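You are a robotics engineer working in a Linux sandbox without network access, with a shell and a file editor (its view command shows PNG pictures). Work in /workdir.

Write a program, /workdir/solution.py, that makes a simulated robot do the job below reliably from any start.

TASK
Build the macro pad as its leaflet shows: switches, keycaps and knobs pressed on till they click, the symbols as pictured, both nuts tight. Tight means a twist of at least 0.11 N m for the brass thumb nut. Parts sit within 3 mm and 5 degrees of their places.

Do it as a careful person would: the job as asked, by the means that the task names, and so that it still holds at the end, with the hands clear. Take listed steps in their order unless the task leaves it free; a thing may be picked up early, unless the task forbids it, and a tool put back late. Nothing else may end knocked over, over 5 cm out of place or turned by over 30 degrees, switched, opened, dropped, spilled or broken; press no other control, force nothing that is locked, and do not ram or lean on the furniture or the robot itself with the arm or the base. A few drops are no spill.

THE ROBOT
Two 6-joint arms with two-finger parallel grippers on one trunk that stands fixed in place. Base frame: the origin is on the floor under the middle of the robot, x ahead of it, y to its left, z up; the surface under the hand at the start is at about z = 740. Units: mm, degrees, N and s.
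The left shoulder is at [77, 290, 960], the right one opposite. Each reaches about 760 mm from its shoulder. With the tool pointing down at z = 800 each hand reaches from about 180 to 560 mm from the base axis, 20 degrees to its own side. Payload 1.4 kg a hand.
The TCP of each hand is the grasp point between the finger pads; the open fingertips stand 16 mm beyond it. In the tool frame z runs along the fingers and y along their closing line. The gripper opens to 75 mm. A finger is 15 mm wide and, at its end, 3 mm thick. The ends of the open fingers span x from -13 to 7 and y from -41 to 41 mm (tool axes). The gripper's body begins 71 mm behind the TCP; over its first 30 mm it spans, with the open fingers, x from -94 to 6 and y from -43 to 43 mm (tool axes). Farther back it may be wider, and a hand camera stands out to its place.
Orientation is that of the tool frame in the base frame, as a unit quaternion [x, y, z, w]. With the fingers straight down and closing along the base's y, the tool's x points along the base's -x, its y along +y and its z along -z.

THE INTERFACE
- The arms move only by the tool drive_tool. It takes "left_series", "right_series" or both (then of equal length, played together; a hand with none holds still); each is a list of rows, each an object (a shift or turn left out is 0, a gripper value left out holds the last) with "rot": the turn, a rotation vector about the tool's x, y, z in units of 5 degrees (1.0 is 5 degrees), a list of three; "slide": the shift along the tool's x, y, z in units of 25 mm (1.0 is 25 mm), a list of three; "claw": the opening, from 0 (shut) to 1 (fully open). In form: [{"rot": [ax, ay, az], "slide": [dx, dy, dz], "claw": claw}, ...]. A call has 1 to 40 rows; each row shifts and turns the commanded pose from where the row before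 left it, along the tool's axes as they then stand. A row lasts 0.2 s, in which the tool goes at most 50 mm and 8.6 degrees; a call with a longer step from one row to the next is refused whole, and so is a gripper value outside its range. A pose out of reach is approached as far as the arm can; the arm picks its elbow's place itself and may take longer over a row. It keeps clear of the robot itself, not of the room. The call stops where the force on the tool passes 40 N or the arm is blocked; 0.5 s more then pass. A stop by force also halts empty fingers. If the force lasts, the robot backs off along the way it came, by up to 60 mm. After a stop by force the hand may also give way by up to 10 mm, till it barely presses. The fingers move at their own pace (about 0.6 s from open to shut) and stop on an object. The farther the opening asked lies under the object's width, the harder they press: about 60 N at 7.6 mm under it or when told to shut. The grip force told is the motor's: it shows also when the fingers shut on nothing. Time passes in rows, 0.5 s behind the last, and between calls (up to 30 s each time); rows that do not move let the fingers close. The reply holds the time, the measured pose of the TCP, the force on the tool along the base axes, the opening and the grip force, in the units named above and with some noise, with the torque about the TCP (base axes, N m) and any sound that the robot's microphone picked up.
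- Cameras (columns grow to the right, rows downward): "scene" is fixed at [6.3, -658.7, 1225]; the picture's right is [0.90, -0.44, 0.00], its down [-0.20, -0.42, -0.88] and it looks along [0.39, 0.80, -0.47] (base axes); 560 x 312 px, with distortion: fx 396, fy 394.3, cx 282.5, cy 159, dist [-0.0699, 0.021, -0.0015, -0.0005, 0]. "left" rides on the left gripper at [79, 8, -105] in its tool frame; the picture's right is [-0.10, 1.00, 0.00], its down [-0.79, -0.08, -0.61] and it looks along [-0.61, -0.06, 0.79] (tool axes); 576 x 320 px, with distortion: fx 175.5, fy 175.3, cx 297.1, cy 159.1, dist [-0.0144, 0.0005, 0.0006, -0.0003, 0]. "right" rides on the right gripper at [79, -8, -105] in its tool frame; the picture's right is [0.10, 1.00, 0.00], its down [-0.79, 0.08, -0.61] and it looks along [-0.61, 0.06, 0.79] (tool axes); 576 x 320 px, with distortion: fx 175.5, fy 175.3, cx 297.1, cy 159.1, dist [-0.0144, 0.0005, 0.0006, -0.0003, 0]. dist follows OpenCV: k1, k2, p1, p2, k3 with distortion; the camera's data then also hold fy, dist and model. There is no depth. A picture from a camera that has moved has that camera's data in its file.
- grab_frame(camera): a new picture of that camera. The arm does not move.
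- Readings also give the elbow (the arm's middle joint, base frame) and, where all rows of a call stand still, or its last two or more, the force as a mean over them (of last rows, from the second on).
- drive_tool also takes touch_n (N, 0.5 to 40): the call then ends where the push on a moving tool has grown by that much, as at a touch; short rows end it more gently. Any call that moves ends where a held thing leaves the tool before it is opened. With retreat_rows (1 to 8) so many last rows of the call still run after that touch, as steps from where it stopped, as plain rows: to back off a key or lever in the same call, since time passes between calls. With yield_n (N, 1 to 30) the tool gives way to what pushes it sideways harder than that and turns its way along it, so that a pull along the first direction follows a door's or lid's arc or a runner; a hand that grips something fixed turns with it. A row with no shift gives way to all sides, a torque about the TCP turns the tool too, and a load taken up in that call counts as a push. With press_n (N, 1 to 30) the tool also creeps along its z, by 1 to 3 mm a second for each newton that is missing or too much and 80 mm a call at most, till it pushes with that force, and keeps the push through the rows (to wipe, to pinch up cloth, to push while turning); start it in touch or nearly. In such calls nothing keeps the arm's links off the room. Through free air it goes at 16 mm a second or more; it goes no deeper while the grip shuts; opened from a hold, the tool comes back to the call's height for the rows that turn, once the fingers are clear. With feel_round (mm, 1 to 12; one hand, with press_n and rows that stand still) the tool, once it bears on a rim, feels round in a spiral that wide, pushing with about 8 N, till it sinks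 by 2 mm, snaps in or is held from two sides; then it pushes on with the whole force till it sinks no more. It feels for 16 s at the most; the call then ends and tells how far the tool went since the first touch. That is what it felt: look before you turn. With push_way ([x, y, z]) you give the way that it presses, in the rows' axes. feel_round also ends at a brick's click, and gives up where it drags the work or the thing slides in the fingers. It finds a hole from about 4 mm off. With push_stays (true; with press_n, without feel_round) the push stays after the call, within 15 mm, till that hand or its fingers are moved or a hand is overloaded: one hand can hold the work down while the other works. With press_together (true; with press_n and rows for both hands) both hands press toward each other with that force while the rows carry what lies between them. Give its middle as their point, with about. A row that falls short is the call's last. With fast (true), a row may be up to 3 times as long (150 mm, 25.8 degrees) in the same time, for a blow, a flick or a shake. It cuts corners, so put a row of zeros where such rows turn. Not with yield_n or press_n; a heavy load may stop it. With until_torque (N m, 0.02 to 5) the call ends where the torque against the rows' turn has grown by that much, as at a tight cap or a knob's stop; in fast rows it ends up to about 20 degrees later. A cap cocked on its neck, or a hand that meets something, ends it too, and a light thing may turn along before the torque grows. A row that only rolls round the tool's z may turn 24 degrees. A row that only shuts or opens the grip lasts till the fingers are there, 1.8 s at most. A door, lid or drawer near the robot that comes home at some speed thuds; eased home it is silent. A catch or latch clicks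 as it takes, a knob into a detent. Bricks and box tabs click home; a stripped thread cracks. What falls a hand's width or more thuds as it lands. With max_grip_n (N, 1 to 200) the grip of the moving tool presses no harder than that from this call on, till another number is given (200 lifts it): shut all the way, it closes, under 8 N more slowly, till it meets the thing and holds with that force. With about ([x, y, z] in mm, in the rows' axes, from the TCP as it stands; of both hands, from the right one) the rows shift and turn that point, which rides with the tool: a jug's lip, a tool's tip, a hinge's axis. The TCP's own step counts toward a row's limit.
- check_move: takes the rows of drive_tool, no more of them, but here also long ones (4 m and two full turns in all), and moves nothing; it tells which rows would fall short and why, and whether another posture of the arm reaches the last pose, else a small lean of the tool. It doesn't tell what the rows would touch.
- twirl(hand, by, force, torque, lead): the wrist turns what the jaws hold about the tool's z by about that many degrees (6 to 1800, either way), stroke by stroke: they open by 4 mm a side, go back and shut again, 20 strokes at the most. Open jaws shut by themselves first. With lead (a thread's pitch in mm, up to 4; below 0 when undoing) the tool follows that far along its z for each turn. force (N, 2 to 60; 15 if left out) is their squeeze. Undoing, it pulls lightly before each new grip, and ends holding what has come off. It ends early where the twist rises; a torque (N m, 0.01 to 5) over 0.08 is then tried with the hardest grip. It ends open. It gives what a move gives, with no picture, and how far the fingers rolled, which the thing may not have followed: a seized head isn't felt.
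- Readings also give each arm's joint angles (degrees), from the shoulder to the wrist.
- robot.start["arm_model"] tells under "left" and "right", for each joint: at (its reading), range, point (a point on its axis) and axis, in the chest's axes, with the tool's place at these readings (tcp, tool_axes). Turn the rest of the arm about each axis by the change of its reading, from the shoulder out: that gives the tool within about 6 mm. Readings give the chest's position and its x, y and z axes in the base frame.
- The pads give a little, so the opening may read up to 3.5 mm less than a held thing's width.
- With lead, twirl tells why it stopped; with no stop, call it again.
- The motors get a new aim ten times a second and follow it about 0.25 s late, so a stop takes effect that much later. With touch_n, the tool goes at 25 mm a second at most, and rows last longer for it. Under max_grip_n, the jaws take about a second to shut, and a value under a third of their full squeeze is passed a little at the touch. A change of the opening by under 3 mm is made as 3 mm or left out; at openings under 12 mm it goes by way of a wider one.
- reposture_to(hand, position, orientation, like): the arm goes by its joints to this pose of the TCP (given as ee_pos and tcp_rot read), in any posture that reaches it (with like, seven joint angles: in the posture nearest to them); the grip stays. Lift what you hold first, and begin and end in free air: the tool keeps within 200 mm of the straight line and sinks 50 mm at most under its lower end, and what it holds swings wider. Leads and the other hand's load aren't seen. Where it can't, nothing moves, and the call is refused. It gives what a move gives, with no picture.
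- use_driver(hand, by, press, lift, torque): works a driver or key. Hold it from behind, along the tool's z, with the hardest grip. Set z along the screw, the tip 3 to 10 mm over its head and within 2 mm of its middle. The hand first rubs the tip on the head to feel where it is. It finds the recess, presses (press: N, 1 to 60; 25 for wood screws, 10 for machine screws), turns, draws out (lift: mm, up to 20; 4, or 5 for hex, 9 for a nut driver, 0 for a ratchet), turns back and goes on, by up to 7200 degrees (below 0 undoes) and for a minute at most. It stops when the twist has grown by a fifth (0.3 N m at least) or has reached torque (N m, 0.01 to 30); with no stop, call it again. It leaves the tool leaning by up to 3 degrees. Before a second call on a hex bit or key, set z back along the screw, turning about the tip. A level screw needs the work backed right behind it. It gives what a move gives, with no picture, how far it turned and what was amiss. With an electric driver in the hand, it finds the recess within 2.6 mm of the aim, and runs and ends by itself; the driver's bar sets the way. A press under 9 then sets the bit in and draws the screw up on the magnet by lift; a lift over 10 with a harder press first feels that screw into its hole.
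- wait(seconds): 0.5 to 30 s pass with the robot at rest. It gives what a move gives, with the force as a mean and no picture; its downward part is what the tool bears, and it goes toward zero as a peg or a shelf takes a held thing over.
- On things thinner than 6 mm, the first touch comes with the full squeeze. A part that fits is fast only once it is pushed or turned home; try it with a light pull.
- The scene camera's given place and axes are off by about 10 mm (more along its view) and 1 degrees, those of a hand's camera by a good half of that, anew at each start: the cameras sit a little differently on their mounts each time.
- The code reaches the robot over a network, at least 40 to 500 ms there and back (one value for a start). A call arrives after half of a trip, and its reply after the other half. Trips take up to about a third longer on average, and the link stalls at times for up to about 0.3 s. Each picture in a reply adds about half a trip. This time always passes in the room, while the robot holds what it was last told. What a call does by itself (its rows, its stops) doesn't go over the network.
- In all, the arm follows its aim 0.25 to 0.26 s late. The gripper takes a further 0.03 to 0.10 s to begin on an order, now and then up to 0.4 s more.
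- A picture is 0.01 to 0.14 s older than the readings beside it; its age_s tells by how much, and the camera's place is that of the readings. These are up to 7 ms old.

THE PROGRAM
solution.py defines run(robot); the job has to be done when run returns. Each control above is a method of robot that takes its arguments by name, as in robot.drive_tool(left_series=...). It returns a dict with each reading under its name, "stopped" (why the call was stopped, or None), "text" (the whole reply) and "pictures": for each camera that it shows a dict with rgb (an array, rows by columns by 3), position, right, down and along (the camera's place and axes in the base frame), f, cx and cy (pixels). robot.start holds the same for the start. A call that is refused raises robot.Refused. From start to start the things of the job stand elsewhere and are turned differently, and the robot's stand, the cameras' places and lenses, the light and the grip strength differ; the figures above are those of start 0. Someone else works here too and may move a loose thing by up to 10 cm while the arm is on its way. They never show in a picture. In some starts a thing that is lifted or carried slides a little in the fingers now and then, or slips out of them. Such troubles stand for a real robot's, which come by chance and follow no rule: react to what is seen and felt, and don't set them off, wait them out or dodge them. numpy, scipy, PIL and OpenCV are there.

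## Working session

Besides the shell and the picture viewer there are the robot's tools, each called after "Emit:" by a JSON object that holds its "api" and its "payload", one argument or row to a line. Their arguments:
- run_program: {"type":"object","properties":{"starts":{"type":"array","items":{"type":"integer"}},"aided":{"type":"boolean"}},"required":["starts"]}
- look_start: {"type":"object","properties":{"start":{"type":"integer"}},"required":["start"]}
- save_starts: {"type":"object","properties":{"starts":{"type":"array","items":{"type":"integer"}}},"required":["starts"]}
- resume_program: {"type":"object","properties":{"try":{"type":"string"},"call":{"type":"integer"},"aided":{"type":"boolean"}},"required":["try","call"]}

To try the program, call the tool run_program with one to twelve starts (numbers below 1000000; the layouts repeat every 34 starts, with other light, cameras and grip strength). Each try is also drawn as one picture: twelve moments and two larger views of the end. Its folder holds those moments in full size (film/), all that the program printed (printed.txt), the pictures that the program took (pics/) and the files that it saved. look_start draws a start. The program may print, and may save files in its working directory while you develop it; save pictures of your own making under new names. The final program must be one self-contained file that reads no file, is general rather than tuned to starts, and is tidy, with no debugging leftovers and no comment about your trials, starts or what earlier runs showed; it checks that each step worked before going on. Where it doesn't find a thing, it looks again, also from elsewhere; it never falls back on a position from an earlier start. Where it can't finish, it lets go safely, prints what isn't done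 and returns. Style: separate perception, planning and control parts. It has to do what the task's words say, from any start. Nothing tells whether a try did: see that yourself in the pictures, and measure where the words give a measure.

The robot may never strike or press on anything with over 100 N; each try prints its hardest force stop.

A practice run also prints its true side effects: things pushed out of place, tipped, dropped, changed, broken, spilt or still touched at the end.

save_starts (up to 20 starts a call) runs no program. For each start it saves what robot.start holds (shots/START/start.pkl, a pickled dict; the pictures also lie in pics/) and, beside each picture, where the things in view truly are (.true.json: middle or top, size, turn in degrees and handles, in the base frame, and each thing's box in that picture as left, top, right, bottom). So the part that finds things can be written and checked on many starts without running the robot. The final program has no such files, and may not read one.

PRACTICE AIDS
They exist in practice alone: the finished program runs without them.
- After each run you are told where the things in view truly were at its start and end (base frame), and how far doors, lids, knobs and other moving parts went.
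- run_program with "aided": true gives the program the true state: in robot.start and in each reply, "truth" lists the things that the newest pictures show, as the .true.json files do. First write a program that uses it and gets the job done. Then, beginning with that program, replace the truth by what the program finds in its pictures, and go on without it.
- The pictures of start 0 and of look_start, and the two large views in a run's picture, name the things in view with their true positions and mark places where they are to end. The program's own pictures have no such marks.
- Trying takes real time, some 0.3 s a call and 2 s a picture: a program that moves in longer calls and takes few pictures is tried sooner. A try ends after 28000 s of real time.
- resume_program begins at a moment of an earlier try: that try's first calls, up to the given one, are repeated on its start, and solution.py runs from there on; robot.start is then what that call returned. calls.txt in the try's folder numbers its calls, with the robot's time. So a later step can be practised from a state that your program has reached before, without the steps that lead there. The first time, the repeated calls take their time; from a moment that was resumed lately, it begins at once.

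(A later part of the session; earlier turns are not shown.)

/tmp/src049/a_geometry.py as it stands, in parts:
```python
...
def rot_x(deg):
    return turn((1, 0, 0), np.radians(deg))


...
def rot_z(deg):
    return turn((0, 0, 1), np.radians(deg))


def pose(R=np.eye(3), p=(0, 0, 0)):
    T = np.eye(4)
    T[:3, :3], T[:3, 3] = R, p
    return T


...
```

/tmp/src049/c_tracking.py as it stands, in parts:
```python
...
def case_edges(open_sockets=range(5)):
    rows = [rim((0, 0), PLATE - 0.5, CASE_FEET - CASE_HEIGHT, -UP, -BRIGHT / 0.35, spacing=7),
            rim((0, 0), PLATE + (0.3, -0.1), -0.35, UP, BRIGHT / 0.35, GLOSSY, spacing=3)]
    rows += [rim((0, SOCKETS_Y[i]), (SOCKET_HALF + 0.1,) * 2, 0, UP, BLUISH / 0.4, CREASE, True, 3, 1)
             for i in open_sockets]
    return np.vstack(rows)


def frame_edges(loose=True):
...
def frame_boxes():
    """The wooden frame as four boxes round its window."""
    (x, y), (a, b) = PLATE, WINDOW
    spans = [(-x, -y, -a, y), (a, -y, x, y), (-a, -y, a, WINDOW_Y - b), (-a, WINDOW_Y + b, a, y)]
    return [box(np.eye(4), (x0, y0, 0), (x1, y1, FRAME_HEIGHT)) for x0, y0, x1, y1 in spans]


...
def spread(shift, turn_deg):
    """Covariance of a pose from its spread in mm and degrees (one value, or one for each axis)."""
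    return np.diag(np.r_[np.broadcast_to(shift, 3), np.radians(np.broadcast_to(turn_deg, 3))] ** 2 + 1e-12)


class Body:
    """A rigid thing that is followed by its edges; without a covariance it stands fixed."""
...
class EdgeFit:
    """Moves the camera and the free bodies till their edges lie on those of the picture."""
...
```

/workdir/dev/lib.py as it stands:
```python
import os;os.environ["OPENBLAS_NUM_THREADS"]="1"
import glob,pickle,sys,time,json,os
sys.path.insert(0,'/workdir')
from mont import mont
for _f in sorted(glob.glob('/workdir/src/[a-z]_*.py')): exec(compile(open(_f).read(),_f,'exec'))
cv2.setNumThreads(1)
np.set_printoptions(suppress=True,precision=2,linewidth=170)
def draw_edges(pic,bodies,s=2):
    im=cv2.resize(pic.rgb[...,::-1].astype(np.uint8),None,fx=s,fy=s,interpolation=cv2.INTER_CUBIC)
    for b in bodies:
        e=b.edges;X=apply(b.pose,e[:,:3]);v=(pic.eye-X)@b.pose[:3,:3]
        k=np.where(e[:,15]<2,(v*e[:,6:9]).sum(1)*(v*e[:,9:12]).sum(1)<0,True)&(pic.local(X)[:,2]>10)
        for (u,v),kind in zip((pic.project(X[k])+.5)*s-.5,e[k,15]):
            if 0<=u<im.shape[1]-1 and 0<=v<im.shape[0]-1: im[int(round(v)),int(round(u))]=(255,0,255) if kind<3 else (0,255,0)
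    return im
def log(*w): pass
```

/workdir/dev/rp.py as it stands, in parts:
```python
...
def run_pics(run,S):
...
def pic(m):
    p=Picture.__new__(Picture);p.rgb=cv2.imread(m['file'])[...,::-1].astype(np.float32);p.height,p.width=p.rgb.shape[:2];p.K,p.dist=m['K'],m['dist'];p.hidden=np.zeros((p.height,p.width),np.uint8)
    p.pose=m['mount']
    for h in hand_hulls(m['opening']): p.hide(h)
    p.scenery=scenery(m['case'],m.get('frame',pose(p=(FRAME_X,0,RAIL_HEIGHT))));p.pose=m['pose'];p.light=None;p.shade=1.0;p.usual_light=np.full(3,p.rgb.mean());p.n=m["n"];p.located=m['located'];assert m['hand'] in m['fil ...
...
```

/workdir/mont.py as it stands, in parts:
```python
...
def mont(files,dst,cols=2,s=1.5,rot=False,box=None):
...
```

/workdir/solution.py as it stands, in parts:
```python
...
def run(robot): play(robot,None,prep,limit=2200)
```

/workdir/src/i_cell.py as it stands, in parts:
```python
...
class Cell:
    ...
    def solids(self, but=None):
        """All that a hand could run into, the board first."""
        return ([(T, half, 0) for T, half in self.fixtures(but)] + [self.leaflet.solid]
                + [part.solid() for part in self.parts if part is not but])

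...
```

```bash
cd /workdir; awk '/DONE switch 5/,/FAILED/' runs/054_start314/log.txt | cut -c1-190 | head -70; echo; awk '/DONE switch 5/,/DONE the frame/' runs/054_start312/log.txt | cut -c1-190 | head -40
```

```text
415 DONE switch 5 clock 997 real 1166 cpu 166
415 plan frame 0.18 right [0.0 0.0 3.0]y0t0 [0.0 1.5 9.0]y-90t180 
423 closed 55.6 56.0 [1.0 -0.5 0.7][-0.1 0.1 -0.0] [-59.7 0.5 9.8]y0t0 <wooden top frame [-60 0 13] y-90 t0> case[32.0 -1.2]0.6
424 reply stopped in row 5 (right hand): the held thing left the tool; the commanded pose is now the measured one 
424 TROUBLE something has slipped out of the fingers 
433 found again 0.91 [-60.5 -0.0 9.7]y-1t1 (#429 #431 #433) 
433 plan frame 0.95 right [0.0 0.0 3.0]y0t0 [-0.0 -0.1 9.1]y-90t170 
440 closed 55.6 56.0 [0.4 -0.3 -1.2][0.0 -0.1 0.0] [-61.0 0.6 9.6]y-1t0 <wooden top frame [-61 -1 13] y-91 t0> case[32.3 -0.7]0.7
442    frame 0.85 199 [-0.1 0.4 -0.9][0.0 -0.1 0.1] 
444    frame 0.87 199 [-0.1 0.5 -0.9][0.0 -0.2 0.1] 
446    frame 0.86 199 [-0.1 0.5 -0.9][0.0 -0.2 0.1] 
448    frame 0.86 199 [-0.1 0.4 -0.8][-1.6 -0.1 0.1] 
448 peck [0.00 0.00] [4.8 2.1 0.5][5.3 2.2 4.5] 5.10 #448 <wooden top frame [37 0 40] y-89 t1> case[32.3 -0.7]0.6
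450    frame 0.87 199 [-0.1 0.4 -0.8][-1.2 -0.0 0.1] 
450 peck [0.00 0.00] [-2.6 1.4 0.4][-3.0 1.4 0.6] 5.90 #450 <wooden top frame [29 -1 38] y-89 t1> case[32.3 -0.7]0.6
452    frame 0.86 199 [-0.1 0.4 -0.8][-1.1 0.0 0.1] 
452 peck [0.00 0.00] [-1.9 -1.4 0.5][-1.2 -1.4 0.5] 6.10 #452 <wooden top frame [30 -3 37] y-89 t0> case[32.3 -0.7]0.6
454    frame 0.87 199 [-0.1 0.4 -0.8][-1.0 0.1 0.1] 
454 peck [0.00 0.00] [-1.9 -1.2 0.4][-1.8 -1.2 0.6] 4.90 #454 <wooden top frame [30 -3 37] y-89 t0> case[32.3 -0.7]0.6
456    frame 0.87 199 [-0.1 0.4 -0.8][-1.0 0.0 0.1] 
456 peck [0.1 -0.6] [0.7 -1.2 0.3][-1.0 -1.2 0.6] 5.80 #456 <wooden top frame [32 -4 37] y-90 t0> case[32.3 -0.7]0.6
458    frame 0.87 199 [-0.1 0.4 -0.8][-0.8 0.0 0.1] 
458 peck [0.4 0.6] [1.4 -1.0 0.3][0.2 -1.0 0.5] 4.90 #458 <wooden top frame [33 -3 37] y-90 t0> case[32.3 -0.7]0.6
460    frame 0.88 199 [-0.1 0.4 -0.8][-1.6 0.1 0.1] 
460 peck [-0.8 -0.1] [-0.1 -2.6 0.5][-0.3 -2.5 4.3] 7.30 #460 <wooden top frame [32 -5 39] y-89 t1> case[32.3 -0.7]0.6
462    frame 0.86 199 [-0.1 0.3 -0.8][-1.6 0.2 0.1] 
462 peck [0.8 -0.5] [-1.1 1.2 -5.2][-1.0 1.2 -5.0] 0.30 #462 <wooden top frame [31 -1 32] y-89 t0> case[32.3 -0.7]0.6
464    frame 0.89 199 [-0.1 0.4 -0.8][-1.7 0.3 0.1] 
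464 deeper [-0.9 1.0 -7.6][-0.8 1.0 -7.1] 4.10 <wooden top frame [31 -1 30] y-89 t0> case[32.3 -0.7]0.6
467 framed [0.5 9.1] [31.4 -0.7 24.8]y1t2 #467 <-> case[32.3 0.3]1.1
467 TROUBLE the frame does not lie flat on the case 
474 found again 0.90 [34.6 19.3 -0.0]y1t0 (#470 #472 #474) 
474 plan frame inf left [0.0 0.0 3.0]y0t0 [0.0 -1.5 9.0]y90t180 
474 TROUBLE a part cannot be gripped where it lies 
475 plan frame inf left [0.0 0.0 3.0]y0t0 [0.0 -1.5 9.0]y90t180 
475 TROUBLE a part cannot be gripped where it lies 
476 plan frame inf left [0.0 0.0 3.0]y0t0 [0.0 -1.5 9.0]y90t180 
476 TROUBLE a part cannot be gripped where it lies 
477 plan frame inf left [0.0 0.0 3.0]y0t0 [0.0 -1.5 9.0]y90t180 
477 TROUBLE a part cannot be gripped where it lies 
478 plan frame inf left [0.0 0.0 3.0]y0t0 [0.0 -1.5 9.0]y90t180 
478 TROUBLE a part cannot be gripped where it lies 
479 plan frame inf left [0.0 0.0 3.0]y0t0 [0.0 -1.5 9.0]y90t180 
479 TROUBLE a part cannot be gripped where it lies 
480 plan frame inf left [0.0 0.0 3.0]y0t0 [0.0 -1.5 9.0]y90t180 
480 TROUBLE a part cannot be gripped where it lies 
481 plan frame inf left [0.0 0.0 3.0]y0t0 [0.0 -1.5 9.0]y90t180 
481 TROUBLE a part cannot be gripped where it lies 
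482 plan frame inf left [0.0 0.0 3.0]y0t0 [0.0 -1.5 9.0]y90t180 
482 TROUBLE a part cannot be gripped where it lies 
483 plan frame inf left [0.0 0.0 3.0]y0t0 [0.0 -1.5 9.0]y90t180 
483 TROUBLE a part cannot be gripped where it lies 
484 plan frame inf left [0.0 0.0 3.0]y0t0 [0.0 -1.5 9.0]y90t180 
484 TROUBLE a part cannot be gripped where it lies 
485 plan frame inf left [0.0 0.0 3.0]y0t0 [0.0 -1.5 9.0]y90t180 
485 TROUBLE a part cannot be gripped where it lies 
486 plan frame inf left [0.0 0.0 3.0]y0t0 [0.0 -1.5 9.0]y90t180 
486 TROUBLE a part cannot be gripped where it lies 
487 plan frame inf left [0.0 0.0 3.0]y0t0 [0.0 -1.5 9.0]y90t180 
487 TROUBLE a part cannot be gripped where it lies 
487 FAILED the frame 

474 DONE switch 5 clock 1015 real 1156 cpu 172
474 plan frame 0.71 left [0.0 0.0 3.0]y0t0 [-0.0 0.1 9.1]y90t170 
482 closed 55.6 56.0 [1.6 0.4 -1.4][-0.3 -0.2 0.2] [-59.5 0.3 9.7]y0t0 <wooden top frame [-60 0 13] y-90 t0> case[55.3 0.1]0.1
484    frame 0.86 167 [0.0 0.7 -1.2][0.2 -0.0 0.1] 
486    frame 0.85 165 [0.0 0.7 -1.0][0.2 -0.1 0.0] 
490    frame 0.86 165 [-0.0 0.6 -1.0][0.2 -0.1 0.0] 
492    frame 0.82 160 [-0.0 0.6 -1.2][-1.9 -0.2 0.0] 
492 peck [0.00 0.00] [0.3 0.1 -9.0][2.1 0.3 -0.5] 1.20 #492 <wooden top frame [57 0 33] y-89 t2> case[55.3 0.1]0.1
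494    frame 0.82 161 [0.0 0.6 -1.1][-1.6 -0.2 0.0] 
494 peck [0.00 0.00] [-0.6 -0.4 -3.7][-1.2 -0.4 -4.3] 1.40 #494 <wooden top frame [54 -1 33] y-90 t0> case[55.3 0.1]0.1
496    frame 0.77 156 [0.0 0.4 -1.1][-3.7 -0.2 -0.0] 
496 deeper [-0.9 -0.2 -12.6][-1.1 -0.1 -4.8] 3.90 <wooden top frame [54 -1 29] y-90 t2> case[55.3 0.1]0.1
499 locate 1 ((94 98) (76 170)) [-0.1 -0.2 -0.1][0.0 0.0 -0.1] 
499 framed [0.6 9.5] [54.5 -0.1 25.1]y0t2 #499 <wooden top frame [54 -1 28] y-90 t2> case[55.4 0.0]0.4
499 TROUBLE the frame does not lie flat on the case 
506 found again 0.87 [53.9 0.2 26.6]y0t2 (#502 #504 #506) 
506 plan frame 2.78 right [0.0 0.0 3.0]y0t0 [-0.0 -0.1 9.1]y-90t170 
510 locate 1 ((97 111) (22 68) (192 202)) [0.2 -0.1 -0.3][0.1 0.0 0.1] 
521 closed 55.9 56.0 [-0.3 -0.8 0.6][0.2 0.4 0.1] [54.1 0.3 25.2]y-0t2 <sw [55 6 22] y0 t0> case[55.5 0.1]0.4
523    frame 0.83 156 [-0.1 -0.7 0.2][0.5 0.1 -0.0] 
525    frame 0.83 156 [-0.1 -0.7 0.2][0.5 0.1 -0.1] 
534    frame 0.83 156 [-0.1 -0.6 0.2][0.5 0.1 -0.0] 
543    frame 0.83 157 [-0.1 -0.6 0.1][0.5 0.2 -0.0] 
545    frame 0.84 156 [-0.1 -0.7 0.1][0.5 0.3 -0.1] 
545 peck [0.00 0.00] [-5.1 -2.4 -10.2][-4.3 -2.4 -6.1] 3.80 #545 <sw [51 2 23] y1 t2> case[55.5 0.1]0.4
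547    frame 0.83 156 [-0.1 -0.7 0.1][0.5 0.3 -0.1] 
547 deeper [-5.0 -2.9 -10.1][-4.5 -2.9 -6.7] 4.50 <sw [51 2 23] y1 t1> case[55.5 0.1]0.4
550 framed [-0.30 0.03] [50.6 -3.5 19.9]y0t0 #550 <-> case[50.6 -2.4]0.3
550 DONE the frame clock 1100 real 1248 cpu 179
```

```bash
cd /workdir/dev; export OMP_NUM_THREADS=1 OPENBLAS_NUM_THREADS=1; cat > t1.py <<'E'
from rp import *
M=run_pics(54,314);P=[pic(M[n]) for n in (470,472,474)]
case=Body(case_edges(),M[470]['case'],None,[box(np.eye(4), (*-PLATE, -CASE_HEIGHT), (*PLATE, 0))])
for p in P: print(p.eye)
ims=[]
for T in (pose(rot_z(1),(34.6,19.3,0)),pose(rot_z(1)@rot_x(-2),(31.4,-.7,24.8))):
    for p in P:
        b=Body(frame_edges(),T,spread(2,1.5),frame_boxes());e=p.pose
        EdgeFit(p,spread(.3,.1),[b],case.solids()).run(6);p.pose=e;print(b.found,b.seen,b.pose[:3,3])
        ims.append(draw_edges(p,[b],1)[::-1,::-1].copy())
mont([ims[i] for i in (0,3,1,4,2,5)],'/workdir/v/a.png',2,1)
E
python t1.py
```

```text
[ -51.49 -233.07  250.35]
[  30.22 -165.52  251.49]
[ -20.89 -107.    219.93]
0 1 [34.6 19.3  0. ]
71 78 [34.46 20.15  1.1 ]
15 16 [34.58 20.01  0.87]
134 156 [31.37 -0.28 25.34]
222 244 [31.29 -0.74 25.34]
172 186 [31.26 -0.8  25.13]
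```

View /workdir/v/a.png

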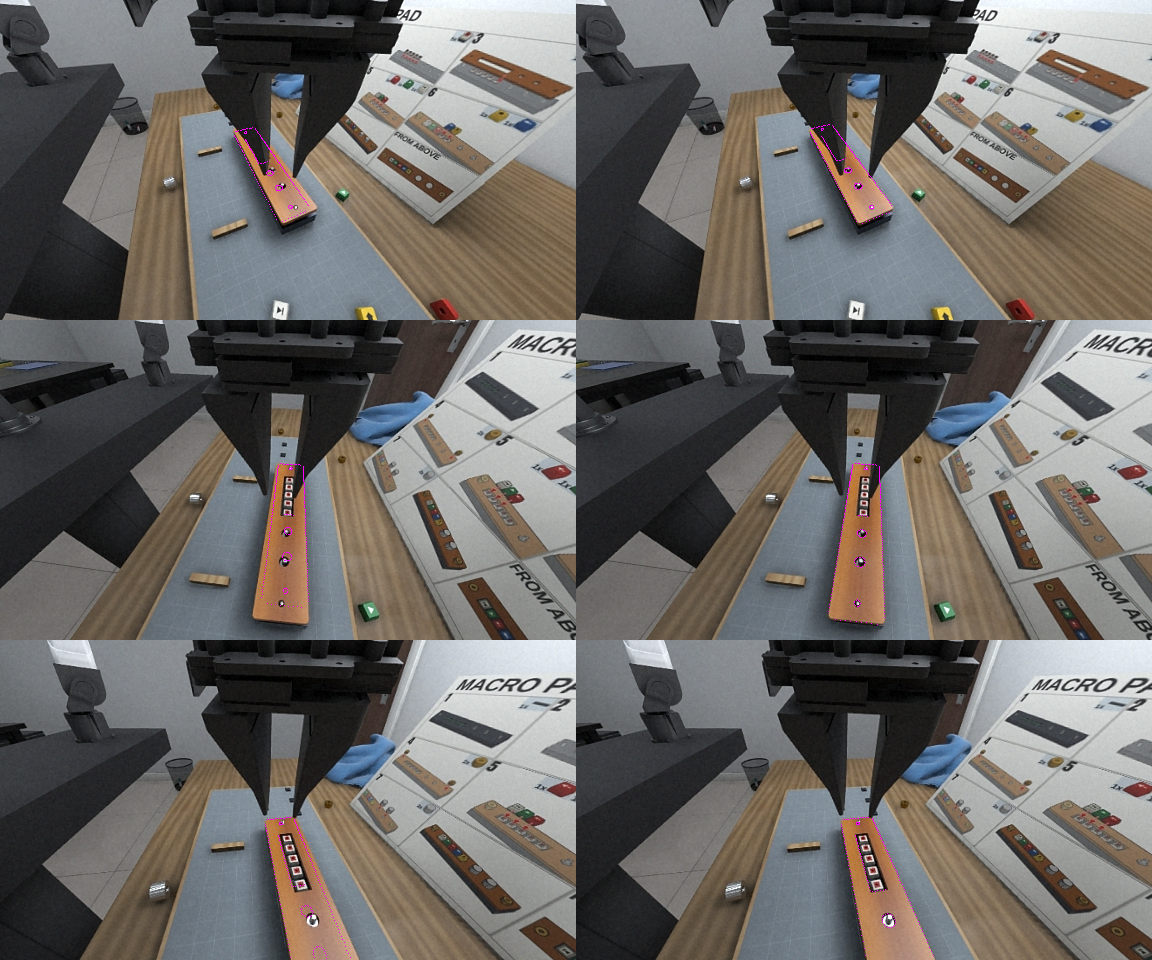

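```bash
cd /workdir; grep -h -B3 " framed " runs/04[1-9]*/log.txt runs/05*/log.txt | grep "deeper\|framed" | paste - - | awk '{print}' | sed -E 's/<[^>]*>//g; s/case\[[^]]*\][-0-9.]*//g' | awk '{$1="";print}' | cut -c1-100 | sed -E 's/\[[-0-9. ]*\]y.*//' | sort -k12 | awk '{printf "%s | ", $0; if(NR%2==0) print ""}' | sed 's/ deeper//g; s/ [0-9]* framed//g' | head -50
```

```text
 [-0.2 0.2 -8.4][-0.7 0.2 -7.2] 4.40 [-0.19 -0.21]  |  [-0.2 1.3 -8.4][-0.7 1.3 -9.8] 5.10 [-0.6 0.1]  | 
 [-0.3 0.4 -11.4][-0.6 0.4 -11.1] 2.90 [-0.5 -0.5]  |  [-0.4 0.6 -7.8][0.1 0.6 -8.3] 5.30 [-0.6 -0.4]  | 
 [-0.4 0.8 -8.4][-0.9 0.8 -8.6] 3.60 [-0.04 -0.18]  |  [-0.5 0.6 -8.6][-0.6 0.6 -9.2] 3.60 [-0.43 -0.43]  | 
 [-0.5 0.8 -8.7][-0.9 0.8 -6.2] 3.70 [-0.23 0.43]  |  [-0.6 -0.2 -7.8][-0.4 -0.2 -7.7] 6.50 [0.44 -0.46]  | 
 [-0.6 1.1 -9.5][-0.4 1.1 -9.3] 3.50 [-0.9 -0.1]  |  [-0.7 -1.3 -9.3][-0.9 -1.3 -7.2] 3.20 [-0.41 -0.19]  | 
 [-0.7 0.6 -9.0][-0.1 0.6 -8.7] 3.40 [-0.3 -0.5]  |  [-0.7 0.6 -9.6][0.0 0.6 -10.0] 3.40 [-0.18 -0.21]  | 
 [-0.7 0.9 -14.2][-1.2 0.9 -14.4] 1.70 [-0.6 -0.4]  |  [-0.8 0.2 -7.8][-1.0 0.2 -7.1] 4.30 [-0.41 -0.47]  | 
 [-0.9 -0.2 -12.6][-1.1 -0.1 -4.8] 3.90 [0.6 9.5]  |  [-0.9 0.1 -7.6][-0.2 0.1 -6.3] 4.10 [0.8 -0.5]  | 
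 [-0.9 0.2 -10.7][-0.5 0.2 -10.0] 3.50 [0.2 -0.6]  |  [-0.9 0.4 -8.6][-0.2 0.4 -7.3] 3.10 [-0.44 -0.20]  | 
 [-0.9 0.8 -9.3][-0.8 0.8 -9.1] 2.70 [-0.16 -0.39]  |  [-0.9 1.0 -7.6][-0.8 1.0 -7.1] 4.10 [0.5 9.1]  | 
 [-1.0 1.1 -6.1][-0.1 1.1 -6.6] 3.80 [-0.29 -0.44]  |  [-1.6 0.1 -10.6][-1.3 0.1 -10.5] 3.70 [-0.6 -0.3]  | 
 [-5.0 -2.9 -10.1][-4.5 -2.9 -6.7] 4.50 [-0.30 0.03]  |  [0.1 0.2 -8.0][-0.4 0.2 -7.0] 3.50 [-0.33 -0.22]  | 
 [0.2 1.0 -9.1][-0.8 1.0 -10.8] 3.00 [-1.1 0.9]  |  [0.5 -0.7 -7.4][-0.2 -0.7 -8.9] 4.50 [-0.2 0.7]  | 
 [-0.2 -1.1 -10.1][-0.1 -1.0 -6.3] 4.10 0.94 [-0.36 -0.04]  |  [-0.4 0.5 -9.7][-0.9 0.5 -7.1] 3.40 0.93 [-0.48 -0.10]  | 
 [-0.6 0.3 -7.8][0.4 0.3 -6.8] 5.70 0.94 [-0.31 -0.10]  |  [-0.7 1.6 -9.8][-0.5 1.6 -10.4] 3.00 0.96 [-0.32 -0.10]  | 
 [-0.4 0.7 -9.5][-0.4 0.7 -9.8] 4.10 0.95 [-0.28 -0.13]  |  [-0.4 0.6 -10.7][-0.9 0.7 -5.9] 2.90 0.92 [-0.42 -0.18]  | 
 [-0.6 0.4 -8.0][-0.4 0.4 -8.9] 3.10 0.94 [0.44 -0.20]  |  [0.8 1.1 -7.3][-0.6 1.1 -9.2] 3.60 0.94 [-0.24 -0.20]  | 
 [-0.3 0.8 -10.7][-0.3 0.8 -10.9] 4.10 0.96 [-0.16 -0.22]  |  [-0.8 0.0 -7.4][-0.6 0.0 -6.8] 2.70 0.91 [-0.49 -0.25]  | 
 [-0.8 1.0 -10.2][-0.6 1.0 -9.4] 2.30 0.90 [-0.49 -0.25]  |  [-0.6 0.2 -11.6][-0.4 0.2 -9.6] 2.80 0.93 [-0.38 -0.28]  | 
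 [0.1 -0.0 -7.7][-0.6 -0.0 -7.2] 4.10 0.96 [-0.9 -0.2]  |  [-0.9 0.6 -7.0][-0.6 0.6 -6.7] 4.70 0.93 [-0.38 -0.35]  | 
 [-1.1 0.2 -7.8][-0.6 0.3 -6.7] 3.60 0.93 [-0.37 -0.38]  |  [-0.8 -0.0 -8.4][-0.7 -0.0 -11.2] 2.20 0.95 [0.29 -0.40]  | 
 [-0.9 0.8 -9.4][0.3 0.8 -8.0] 2.70 0.92 [0.04 -0.40]  |  [-0.9 0.5 -14.0][-1.0 0.5 -13.6] 1.70 0.95 [-0.35 -0.41]  | 
 [-0.3 -0.0 -4.9][-0.7 0.1 -14.3] 4.30 0.94 [0.09 -0.43]  |  [-0.3 -0.2 -8.7][-0.9 -0.2 -7.2] 4.10 0.94 [-0.5 -0.5]  | 
 [-0.4 1.6 -7.1][-0.9 1.6 -6.8] 6.20 0.95 [-0.1 -0.5]  |  [-0.6 0.0 -8.9][0.2 0.0 -8.3] 2.50 0.95 [-0.1 -0.5]  | 
 [-0.6 0.8 -9.2][-0.7 0.8 -8.5] 3.20 0.93 [-0.4 -0.5]  |  [-0.5 0.5 -8.4][-1.0 0.5 -6.4] 4.30 0.95 [-0.2 -0.6]  | 
 [-0.8 1.4 -6.8][-0.3 1.4 -7.0] 3.50 0.93 [0.4 -0.6]  |  [-0.6 -0.1 -8.7][-0.6 -0.1 -10.0] 4.50 0.94 [0.7 -0.7]  | 
 [-0.7 3.6 -5.7][-0.7 3.6 -8.0] 5.00 0.92 [-0.31 0.00]  |  [-0.4 1.1 -9.6][-0.5 1.1 -10.4] 2.10 0.95 [-0.24 0.07]  | 
 [-0.7 0.7 -8.4][-0.5 0.7 -7.3] 3.00 0.94 [-0.12 0.12]  |  [0.4 0.4 -8.8][0.1 0.5 -6.6] 3.00 0.94 [-0.34 0.13]  | 
 [-0.9 1.7 -8.8][-1.1 1.7 -6.7] 4.80 0.89 [-0.8 0.1]  |  [0.1 1.2 -8.4][-0.7 1.2 -9.6] 3.60 0.93 [-0.42 0.44]  | 
 [-1.3 0.0 -9.2][-0.6 0.0 -7.2] 3.30 0.92 [-0.41 0.49]  |  [-1.2 0.4 -8.5][-0.8 0.4 -6.2] 4.00 0.90 [-0.6 0.4]  | 
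```

```bash
cd /workdir; awk '/DONE drawing/,/DONE switch 3/' runs/054_start316/log.txt | grep -v "held\|spots\|locate\|gauge" | cut -c1-175 | head -75
```

```text
209 DONE drawing the case nearer clock 564 real 786 cpu 123
209 plan fit switch [-108.8 45.2 8.2]y-2t0 (left y-92 l0 o24 sq1 c0.0) 0.01 -90.0 
211 hover 602 587 591 0 [-109.1 45.2 8.2]y-3t0 [-109.2 44.7 7.2]y-3t0 #211 <sw [-109 45 8] y88 t0>
221 closed 14.6 14.5 [0.2 -0.7 0.6][-0.0 -0.0 -0.5] [1.2 0.0 14.1] wanted [1.5 0.0 14.2] <sw [-109 45 8] y88 t0> case[18.4 4.3]-1.3
238 peck [0.00 0.00] [-3.9 0.4 0.1] 2.90 0 #238 <sw [16 87 28] y89 t0> case[18.3 4.6]-1.2
240 peck [0.00 0.00] [1.3 -1.6 0.2] 4.00 0 #240 <sw [21 85 28] y88 t0> case[18.3 4.7]-1.2
242 peck [0.00 0.00] [-0.0 -0.6 -4.6] 2.90 0 #242 <sw [20 86 23] y88 t0> case[18.5 4.6]-1.2
243 reply heard: snap 
244 pressed 1 5.39 0.28 #244 <sw [20 86 23] y89 t0> case[18.5 4.6]-1.2
246 DONE switch 1 clock 614 real 840 cpu 130
246 plan fit switch [-34.7 161.2 8.0]y28t0 (left y-62 l0 o24 sq1 c0.0) 0.01 -90.0 
248 hover 546 543 549 0 [-34.8 161.0 8.0]y27t0 [-34.7 160.8 7.4]y27t0 #248 <sw [-35 161 8] y-152 t0>
256 closed 14.4 14.5 [0.0 -0.1 0.1][0.0 0.0 0.8] [1.0 0.0 14.5] wanted [1.5 0.0 14.2] <sw [-35 161 8] y-152 t0> case[18.5 4.6]-1.2
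273 peck [0.00 0.00] [-0.9 -1.1 -0.3] 1.90 0 #273 <sw [19 66 28] y178 t2> case[18.3 4.6]-1.2
275 peck [0.00 0.00] [-1.7 0.6 -0.0] 4.60 0 #275 <sw [18 68 28] y179 t2> case[18.3 4.5]-1.1
277 peck [0.00 0.00] [0.2 -0.5 -3.2] 1.10 0 #277 <sw [20 67 25] y179 t2> case[18.4 4.6]-1.1
279 pressed 0 4.63 0.09 #279 <sw [19 66 24] y179 t2> case[18.4 4.5]-1.1
283    height 1013 1014 [0.4 -0.3 -3.5] [20.2 67.6 24.9]y-1t0 (#283) 
283 seen -3.51 <sw [19 66 23] y179 t0> case[18.3 4.5]-1.2
283 plan press 0.00 left -120 0.00 
294 top 16 [-0.2 -1.1 -0.4] <sw [19 66 23] y179 t0> case[18.1 4.6]-1.4
295 reply heard: snap 
296 DONE switch 2 clock 680 real 923 cpu 137
296 plan fit switch [-27.7 262.9 8.0]y47t0 (left y-43 l0 o25 sq1 c0.0) 0.01 -90.0 
298 hover 553 542 548 0 [-27.7 262.9 8.0]y46t0 [-27.1 262.4 6.5]y46t0 #298 <sw [-28 263 8] y47 t0>
328 closed 14.4 14.5 [0.6 -1.3 0.8][-0.2 -0.1 -0.0] [0.6 0.0 13.1] wanted [1.5 0.0 14.2] <sw [-28 263 8] y47 t0> case[18.1 4.6]-1.4
348 peck [0.00 0.00] [-0.4 -0.7 -1.4] 3.30 0 #348 <sw [19 48 27] y-2 t7> case[17.8 4.2]-1.6
350 pressed 0 1.86 0.20 #350 <sw [19 47 27] y-2 t9> case[17.8 4.2]-1.6
354    height 566 990 [0.9 -0.6 -4.1] [19.8 46.4 22.8]y88t25 (#354) 
356    height 470 925 [1.3 -0.0 -3.0] [20.4 47.8 25.1]y89t24 (#354 #356) 
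358    height 394 935 [1.1 -0.3 -2.9] [20.3 47.7 25.1]y90t22 (#354 #356 #358) 
358 seen None <sw [20 47 25] y-2 t24> case[18.0 4.1]-1.5
358 TROUBLE the switch is not in its seat 
365 inspect [19.1 48.1 21.8] 3 410 switch [20.3 48.9 27.9]y2t0 (#361 #363 #365) <sw [20 47 25] y-2 t24>
367    height 424 1017 [0.4 -0.1 -1.5] [18.7 48.3 27.7]y89t24 (#367) 
369    height 484 973 [1.1 -0.5 -2.7] [20.3 47.5 25.0]y89t24 (#367 #369) 
371    height 434 965 [0.9 -0.3 -2.6] [20.4 47.6 25.2]y89t23 (#367 #369 #371) 
371 seen None <sw [20 47 25] y-2 t24> case[18.2 4.0]-1.4
371 TROUBLE the switch is not in its seat 
378 inspect [19.2 48.0 21.8] 3 360 switch [21.0 47.6 27.9]y-1t0 (#374 #376 #378) <sw [20 47 25] y-2 t24>
380    height 496 1084 [0.5 0.9 -0.7] [19.6 49.9 28.4]y87t26 (#380) 
382    height 371 1065 [-0.0 -0.2 -2.2] [20.5 47.7 25.1]y89t23 (#380 #382) 
384    height 332 983 [0.0 -0.3 -2.2] [20.5 47.7 25.0]y88t23 (#380 #382 #384) 
384 seen None <sw [20 47 25] y-2 t24> case[18.3 3.9]-1.3
384 TROUBLE the switch is not in its seat 
391 inspect [19.3 47.9 21.8] 3 451 switch [21.0 46.9 27.9]y-2t0 (#387 #389 #391) <sw [20 47 25] y-2 t24>
391 plan fit switch [21.0 46.9 27.9]y-2t0 (left y-92 l10 o24 sq1 c0.5) 2.86 -90.0 
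393 hover 517 517 783 0 [20.7 49.6 27.9]y-1t0 [20.8 49.6 27.7]y88t22 #393 <sw [20 47 25] y-2 t24>
393 TROUBLE the switch is not where it was 
400 inspect [20.7 49.6 27.9] 3 447 switch [20.7 48.9 27.9]y-0t0 (#396 #398 #400) <sw [20 47 25] y-2 t24>
400 plan fit switch [20.7 48.9 27.9]y-0t0 (left y-90 l10 o24 sq1 c1.2) 3.10 -90.0 
402 hover 547 549 841 0 [20.4 49.7 27.9]y4t0 [20.7 48.9 26.8]y89t23 #402 <sw [20 47 25] y-2 t24>
402 TROUBLE the switch is not where it was 
409 inspect [20.4 49.7 27.9] 3 369 switch [20.5 46.6 27.9]y-4t0 (#405 #407 #409) <sw [20 47 25] y-2 t24>
409 plan fit switch [20.5 46.6 27.9]y-4t0 (left y-94 l0 o24 sq1 c0.5) 3.55 -90.0 
411 hover 590 585 842 0 [20.6 49.5 27.9]y0t0 [21.0 49.8 28.6]y89t23 #411 <sw [20 47 25] y-2 t24>
411 TROUBLE the switch is not where it was 
418 inspect [20.6 49.5 27.9] 3 440 switch [20.7 48.6 27.9]y3t0 (#414 #416 #418) <sw [20 47 25] y-2 t24>
418 plan fit switch [20.7 48.6 27.9]y3t0 (left y-87 l10 o24 sq1 c0.5) 1.95 -90.0 
420 hover 488 488 745 0 [20.7 49.5 27.9]y4t0 [20.6 50.7 28.9]y86t25 #420 <sw [20 47 25] y-2 t24>
420 TROUBLE the switch is not where it was 
427 inspect [20.7 49.5 27.9] 3 360 switch [20.5 49.3 27.9]y0t0 (#423 #425 #427) <sw [20 47 25] y-2 t24>
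427 plan fit switch [-110.9 247.9 8.4]y71t0 (left y71 l10 o24 sq1 c2.3) 5.51 -90.0 
429 hover 635 628 652 0 [-110.9 247.9 8.4]y71t0 [-110.5 249.1 6.5]y72t0 #429 <sw [-111 248 8] y161 t0>
437 closed 14.4 14.5 [0.2 -0.8 0.3][-0.1 0.4 -0.1] [4.6 0.0 14.4] wanted [3.1 0.0 15.0] <sw [-111 248 8] y161 t0> case[18.2 3.8]-1.3
456 reply heard: snap 
457 peck [0.00 0.00] [3.8 -2.8 7.2] 5.90 1 #457 <sw [23 48 38] y-1 t4> case[18.2 4.0]-1.1
459 DONE switch 3 clock 1010 real 1221 cpu 190
```

```bash
cd /workdir; grep -n "def seen_height" -A32 src/d_parts.py; grep -n "def freedoms" -A22 src/d_parts.py; grep -n "def fit_part" -A32 src/d_parts.py; awk '/DONE switch 3/,/DONE switch 5/' runs/054_start316/log.txt | grep -v "held\|spots\|locate\|gauge\|peck" | cut -c1-175 | head -30
```

```text
263:def seen_height(pictures, seat):
264-    """The height of a part's underside as the pictures show it, or None if it is not upright in its seat."""
265-    kind = seat.kind
266-    patches = [Patch(picture, seat.at((seat.home + seat.mouth) / 2)[:3, 3], 21) for picture in pictures]
267-
268-    def explained(T):
269-        return np.mean([patch.explain(kind, T)[0] for patch in patches])
270-
271-    T = max((seat.at(height) for height in np.arange(seat.home, seat.mouth + 0.5)), key=explained)
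272-    T = fit_part(patches, kind, T, np.c_[0.4 * np.eye(3), np.zeros((3, 3))], np.array([0.7, 0.7, 5.0]))[1]
273-    level = T[2, 3] - kind.height / 2
274-    _, _, rival = recognise(pictures, [kind], T[:3, 3], 4.5, lambda xy: np.full(xy.shape[:-1], level))[0]
275-    astray = tilt_of(rival) > 15 or np.linalg.norm((rival[:3, 3] - T[:3, 3])[:2]) > 3
276-    log("   height", explained(T), explained(rival), T[:3, 3] - seat.at(0)[:3, 3], rival, pictures)
277-    if explained(T) > 50 and not (astray and explained(rival) > 1.3 * explained(T) + 30):
278-        return T[2, 3] - seat.at(0)[2, 3]
279-    return None
280-
281-
282-def lookalikes(kind, T):
283-    """A pose and those easily taken for it: a keycap's at each quarter turn, a round part's end for end."""
284-    if kind.family == "keycap" and tilt_of(T) < 10:
285-        return [T @ pose(rot_z(90 * quarter)) for quarter in range(4)]
286-    if not kind.period:
287-        return [T, shifted(T @ pose(rot_x(180)), T[:3, 2] * (4, 4, 0) * (kind is NUT))]
288-    return [T]
289-
290-
291-def picture_votes(picture, kind, T):
292-    """How well each of the lookalikes suits the picture; one picture's say is limited."""
293-    gains = np.array([slid(picture, kind, U)[0] for U in lookalikes(kind, slid(picture, kind, T)[1])])
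294-    return np.maximum(gains - gains.max(), -40)
196:def freedoms(kind, T, tipping=True, slack=(4.0, 4.0, 1.0), slack_deg=8.0):
197-    """The nudges (0.4 mm or 2.5 degrees) that a part standing or lying about may take, and their limits."""
198-    axes = list(T[:3, :2].T) * bool(tipping) + [T[:3, 2]] * bool(kind.period)
199-    moves = [np.r_[0.4 * axis, 0, 0, 0] for axis in np.eye(3)] + [np.r_[0, 0, 0, np.radians(2.5) * a] for a in axes]
200-    return np.array(moves), np.r_[np.divide(slack, 0.4), [slack_deg / 2.5] * len(axes)]
201-
202-
203-def resting(kind, R, xy, floor=ground):
204-    return pose(R, np.r_[xy[:2], floor(xy) + kind.depth(R)])
205-
206-
207-def scan_kinds(pictures, kinds, xy, reach, floor):
208-    """For every kind and attitude the best place round xy: (score, kind, pose), the best first."""
209-    steps = np.arange(-reach, reach + 0.1, 1.5)
210-    places = np.array([(xy[0] + x, xy[1] + y, 8) for x in steps for y in steps if np.hypot(x, y) < reach + 1])
211-    places[:, 2] += floor(places)
212-    middle = np.r_[xy[:2], floor(xy) + 8]
213-    scanners = [Patch(picture, middle).scanner(places) for picture in pictures]
214-    found = []
215-    for kind in kinds:
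216-        for R in kind.attitudes():
217-            scores = sum(scan(kind, R) for scan in scanners)
218-            found.append((scores.max(), kind, resting(kind, R, places[scores.argmax()], floor)))
173:def fit_part(patches, kind, T, moves, limits, rounds=5):
174-    """Refines a part's pose by the nudges `moves`, each about as often as its limit says at the most.
175-    Returns what the part explains of the patches, and the pose."""
176-    def judge(x):
177-        found = [patch.explain(kind, nudged(T, x @ moves)) for patch in patches]
178-        return sum(gain for gain, _ in found) - ((x / limits) ** 2).sum(), x, [state for _, state in found]
179-
180-    gain, x, states = judge(np.zeros(len(moves)))
181-    for _ in range(rounds):
182-        pairs = [(nudged(T, x @ moves - move), nudged(T, x @ moves + move)) for move in moves]
183-        normal, pull = np.diag(0.2 + 1.0 / limits ** 2), -x / limits ** 2
184-        for patch, state in zip(patches, states):
185-            more = patch.slope(kind, pairs, state)
186-            normal, pull = normal + more[0], pull + more[1]
187-        step = np.linalg.solve(normal, pull)
188-        trials = (judge(x + stride * step) for stride in (2.5, 1))
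189-        better = next((trial for trial in trials if trial[0] > gain), None)
190-        if better is None:
191-            break
192-        gain, x, states = better
193-    return gain, nudged(T, x @ moves)
194-
195-
196-def freedoms(kind, T, tipping=True, slack=(4.0, 4.0, 1.0), slack_deg=8.0):
197-    """The nudges (0.4 mm or 2.5 degrees) that a part standing or lying about may take, and their limits."""
198-    axes = list(T[:3, :2].T) * bool(tipping) + [T[:3, 2]] * bool(kind.period)
199-    moves = [np.r_[0.4 * axis, 0, 0, 0] for axis in np.eye(3)] + [np.r_[0, 0, 0, np.radians(2.5) * a] for a in axes]
200-    return np.array(moves), np.r_[np.divide(slack, 0.4), [slack_deg / 2.5] * len(axes)]
201-
202-
203-def resting(kind, R, xy, floor=ground):
204-    return pose(R, np.r_[xy[:2], floor(xy) + kind.depth(R)])
205-
459 DONE switch 3 clock 1010 real 1221 cpu 190
459 plan fit switch [108.1 163.4 8.0]y36t0 (left y-54 l20 o24 sq1 c0.0) 2.28 -90.0 
461 hover 582 581 582 0 [108.1 163.5 8.0]y37t0 [108.1 163.4 7.9]y37t0 #461 <sw [108 163 8] y-54 t0>
478 closed 14.4 14.5 [0.8 0.5 0.3][-0.1 -0.0 0.6] [4.4 0.0 15.9] wanted [4.7 0.0 14.9] <sw [108 163 8] y-54 t0> case[18.2 3.4]-1.3
500 pressed 0 3.84 1.21 #500 <sw [18 29 25] y-92 t6> case[18.2 3.1]-1.3
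504    height 877 889 [0.2 -0.1 -4.3] [18.9 28.7 23.0]y0t0 (#504) 
504 seen -4.28 <sw [19 29 23] y-91 t0> case[18.3 4.0]-1.2
504 plan press 0.00 left -120 0.00 
512 top 16 [-1.9 0.2 0.6] <sw [19 29 23] y-90 t1> case[18.2 4.2]-1.4
514 top 16 [2.8 -3.5 -1.0] <sw [18 29 24] y-91 t1> case[18.3 4.2]-1.4
516 top 16 [0.2 -0.8 0.5] <sw [19 29 23] y-91 t0> case[18.4 4.2]-1.4
517 reply heard: snap 
518 DONE switch 4 clock 1082 real 1299 cpu 195
518 plan fit switch [20.5 49.3 27.9]y0t0 (left y-90 l10 o25 sq1 c8.5) 9.91 -90.0 
520 hover 333 327 211 0 [19.9 50.9 27.8]y-0t0 [20.4 56.6 29.5]y-178t25 #520 <sw [19 47 22] y-1 t0>
543 TROUBLE the fingers do not get round the switch 
550 inspect [20.2 51.1 27.8] 3 112 switch [15.7 50.3 30.8]y-179t28 (#546 #548 #550) <sw [19 47 22] y-1 t0>
566 inspect [225.0 317.5 -5.0] 3 () () [225.0 317.5 -4.0]y0t0 (#562 #564! #566!) <->
620 inspect [12.2 21.0 30.9] 3 () () [12.2 21.0 27.7]y0t0 (#613 #617 #620) <sw [19 28 22] y-91 t0>
624 inspect [11.9 48.6 31.6] 3 254 knob [22.1 42.8 31.8]y-180t89 (#620 #613 #624) <sw [19 47 22] y-1 t0>
624 surplus knob [22.1 42.8 31.8]y-180t89 () 
624 inspect [36.0 47.2 27.6] 3 607 switch [35.4 47.1 28.2]y93t75 (#620 #624 #613) <sw [35 47 28] y4 t79>
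624 plan move switch [35.4 47.1 28.2]y93t75 (left y3 l10 o25 sq1 c0.4) [-47.2 201.3 20.3]y-120t180 
626 hover 481 482 508 0 [35.3 47.2 28.2]y94t75 [36.2 47.4 27.5]y95t72 #626 <sw [35 47 28] y4 t79>
650 closed 14.4 14.5 [0.9 0.6 0.5][-0.1 -0.3 -1.4] [-0.6 0.0 11.7] wanted [1.5 -0.0 13.0] <sw [35 47 28] y4 t79> case[18.3 4.0]-1.3
659 put [-46.3 201.8 7.4]y150t84 [-0.9 -0.4 -0.2][-0.0 0.6 -0.0] <sw [-46 200 13] y42 t88> case[18.4 4.0]-1.3
667 inspect [-46.3 201.8 7.4] 3 634 switch [-46.5 201.6 7.9]y149t86 (#663 #665 #667) <sw [-47 202 8] y58 t90>
667 plan move switch [-46.5 201.6 7.9]y149t86 (left y59 l-35 o25 sq1 c1.5) [-56.1 200.0 18.8]y180t135 
670 hover 307 293 305 0 [-46.5 201.6 7.9]y148t86 [-46.6 202.0 6.9]y149t83 #670 <sw [-47 202 8] y58 t90>
693 closed 14.4 14.5 [0.8 -0.0 0.6][-0.1 -0.3 -0.0] [1.1 0.0 11.7] wanted [1.5 0.0 13.0] <sw [-47 202 8] y59 t90> case[18.3 3.9]-1.3
```

```bash
cd /workdir; for s in 316 322 317 319 315; do echo == $s; grep -B2 "TROUBLE" runs/054_start$s/log.txt | awk -v s=$s 's!=316 || $1>600' | grep -v "^--\|held\|locate" | cut -c1-165; done
```

```text
== 316
1391 plan fit white keycap [-96.7 -149.8 6.4]y45t0 (left y45 l0 o28 sq1 c0.0) 1.00 -90.0 
1394 hover 361 346 349 0 [-96.7 -150.1 6.3]y41t0 [-96.3 -149.7 5.4]y41t0 #1394 <white [-98 -150 6] y45 t0>
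1428 TROUBLE the fingers do not get round the white keycap 
1613 hover 583 567 569 0 [-97.0 -151.4 6.3]y45t0 [-96.9 -151.2 6.0]y45t0 #1613 <blue [-98 -151 6] y45 t0>
1651 TROUBLE the fingers do not get round the blue keycap 
1658 plan fit blue keycap [-97.1 -150.9 6.6]y48t0 (left y48 l0 o28 sq1 c4.2) 8.36 -90.0 
1660 hover 433 476 490 0 [-97.0 -150.9 6.6]y47t0 [-96.2 -150.2 5.0]y47t0 #1660 <blue [-98 -151 6] y48 t0>
1689 TROUBLE the fingers do not get round the blue keycap 
== 322
449 plan move switch [-97.7 200.9 8.0]y165t75 (left y-105 l38 o25 sq1 c0.0) [-93.8 208.4 18.0]y-105t145 
451 hover 183 184 264 0 [-97.8 201.0 8.0]y161t75 [-98.5 199.8 7.8]y155t80 #451 <sw [-98 201 8] y-16 t79>
451 TROUBLE the switch is not where it was 
458 plan move switch [-97.6 200.9 8.0]y165t75 (left y-105 l38 o25 sq1 c0.6) [-93.8 208.4 18.0]y-105t145 
460 hover 245 242 336 0 [-97.8 201.0 8.0]y164t75 [-98.9 198.5 7.2]y157t81 #460 <sw [-98 201 8] y-16 t79>
460 TROUBLE the switch is not where it was 
467 plan move switch [-97.5 200.8 8.1]y166t76 (left y-104 l38 o25 sq1 c1.6) [-93.8 208.4 18.1]y-105t145 
469 hover 211 207 297 0 [-97.4 200.9 8.1]y165t76 [-98.4 200.1 8.0]y157t79 #469 <sw [-98 201 8] y-16 t79>
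469 TROUBLE the switch is not where it was 
1403 peck [-0.1 -1.7] [-0.7 1.8 1.1] 5.80 0 #1403 <blue [24 25 38] y-91 t1> case[24.7 -0.0]-2.0
1405 peck [1.3 1.3] [-0.40 0.46 -0.36] 2.80 0 #1405 <blue [26 26 36] y-91 t1> case[24.6 0.0]-2.0
1405 TROUBLE the blue keycap does not go in 
== 317
218 plan fit switch [-135.9 31.1 -3.9]y22t0 (left y-68 l0 o18 sq1 c5.7) 5.70 -90.0 
220 hover -114 -120 -55.4 0 [-126.4 33.1 -3.9]y16t0 [-127.3 33.3 -5.4]y-90t93 #220 <->
220 TROUBLE the switch is not where it was 
957 hover 700 674 663 0 [-168.5 -294.6 -5.2]y-50t0 [-168.3 -294.4 -5.0]y-50t0 #957 <blue [-169 -295 -6] y-51 t0>
981 closed 16.7 22.9 [-0.2 -0.2 0.4][-0.6 -0.2 0.1] [5.8 0.0 16.8] wanted [6.5 -0.0 16.5] <blue [-169 -295 -6] y-51 t0> case[59.1 -0.3]-1.0
982 TROUBLE the blue keycap does not lie well in the fingers 
== 319
939 plan move green keycap [-126.7 -27.5 1.6]y-64t50 (left y26 l10 o33 sq1 c6.7) [-93.5 9.2 17.3]y-105t145 
941 hover -423 -439 -159 0 [-131.4 -35.8 1.6]y-62t50 [-129.9 -35.4 -5.1]y-177t0 #941 <green [-148 -40 -6] y-72 t180>
941 TROUBLE the green keycap is not where it was 
== 315
882 plan fit white keycap [-161.8 8.7 -5.7]y-65t0 (left y-65 l0 o28 sq1 c0.0) 1.00 -90.0 
884 hover -163 -175 -82.7 0 [-161.8 8.7 -5.7]y-65t0 [-154.0 11.9 -4.9]y122t95 #884 <->
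884 TROUBLE the white keycap is not where it was 
1108 plan move knob [-94.8 -152.5 11.1]y165t89 (right y75 l-35 o32 sq1 c0.0) [-93.9 -157.9 20.4]y-75t135 
1111 hover 274 247 380 0 [-94.3 -151.9 11.1]y166t89 [-98.2 -152.3 13.7]y-101t41 #1111 <knob [-95 -151 11] y163 t86>
1111 TROUBLE the knob is not where it was 
```

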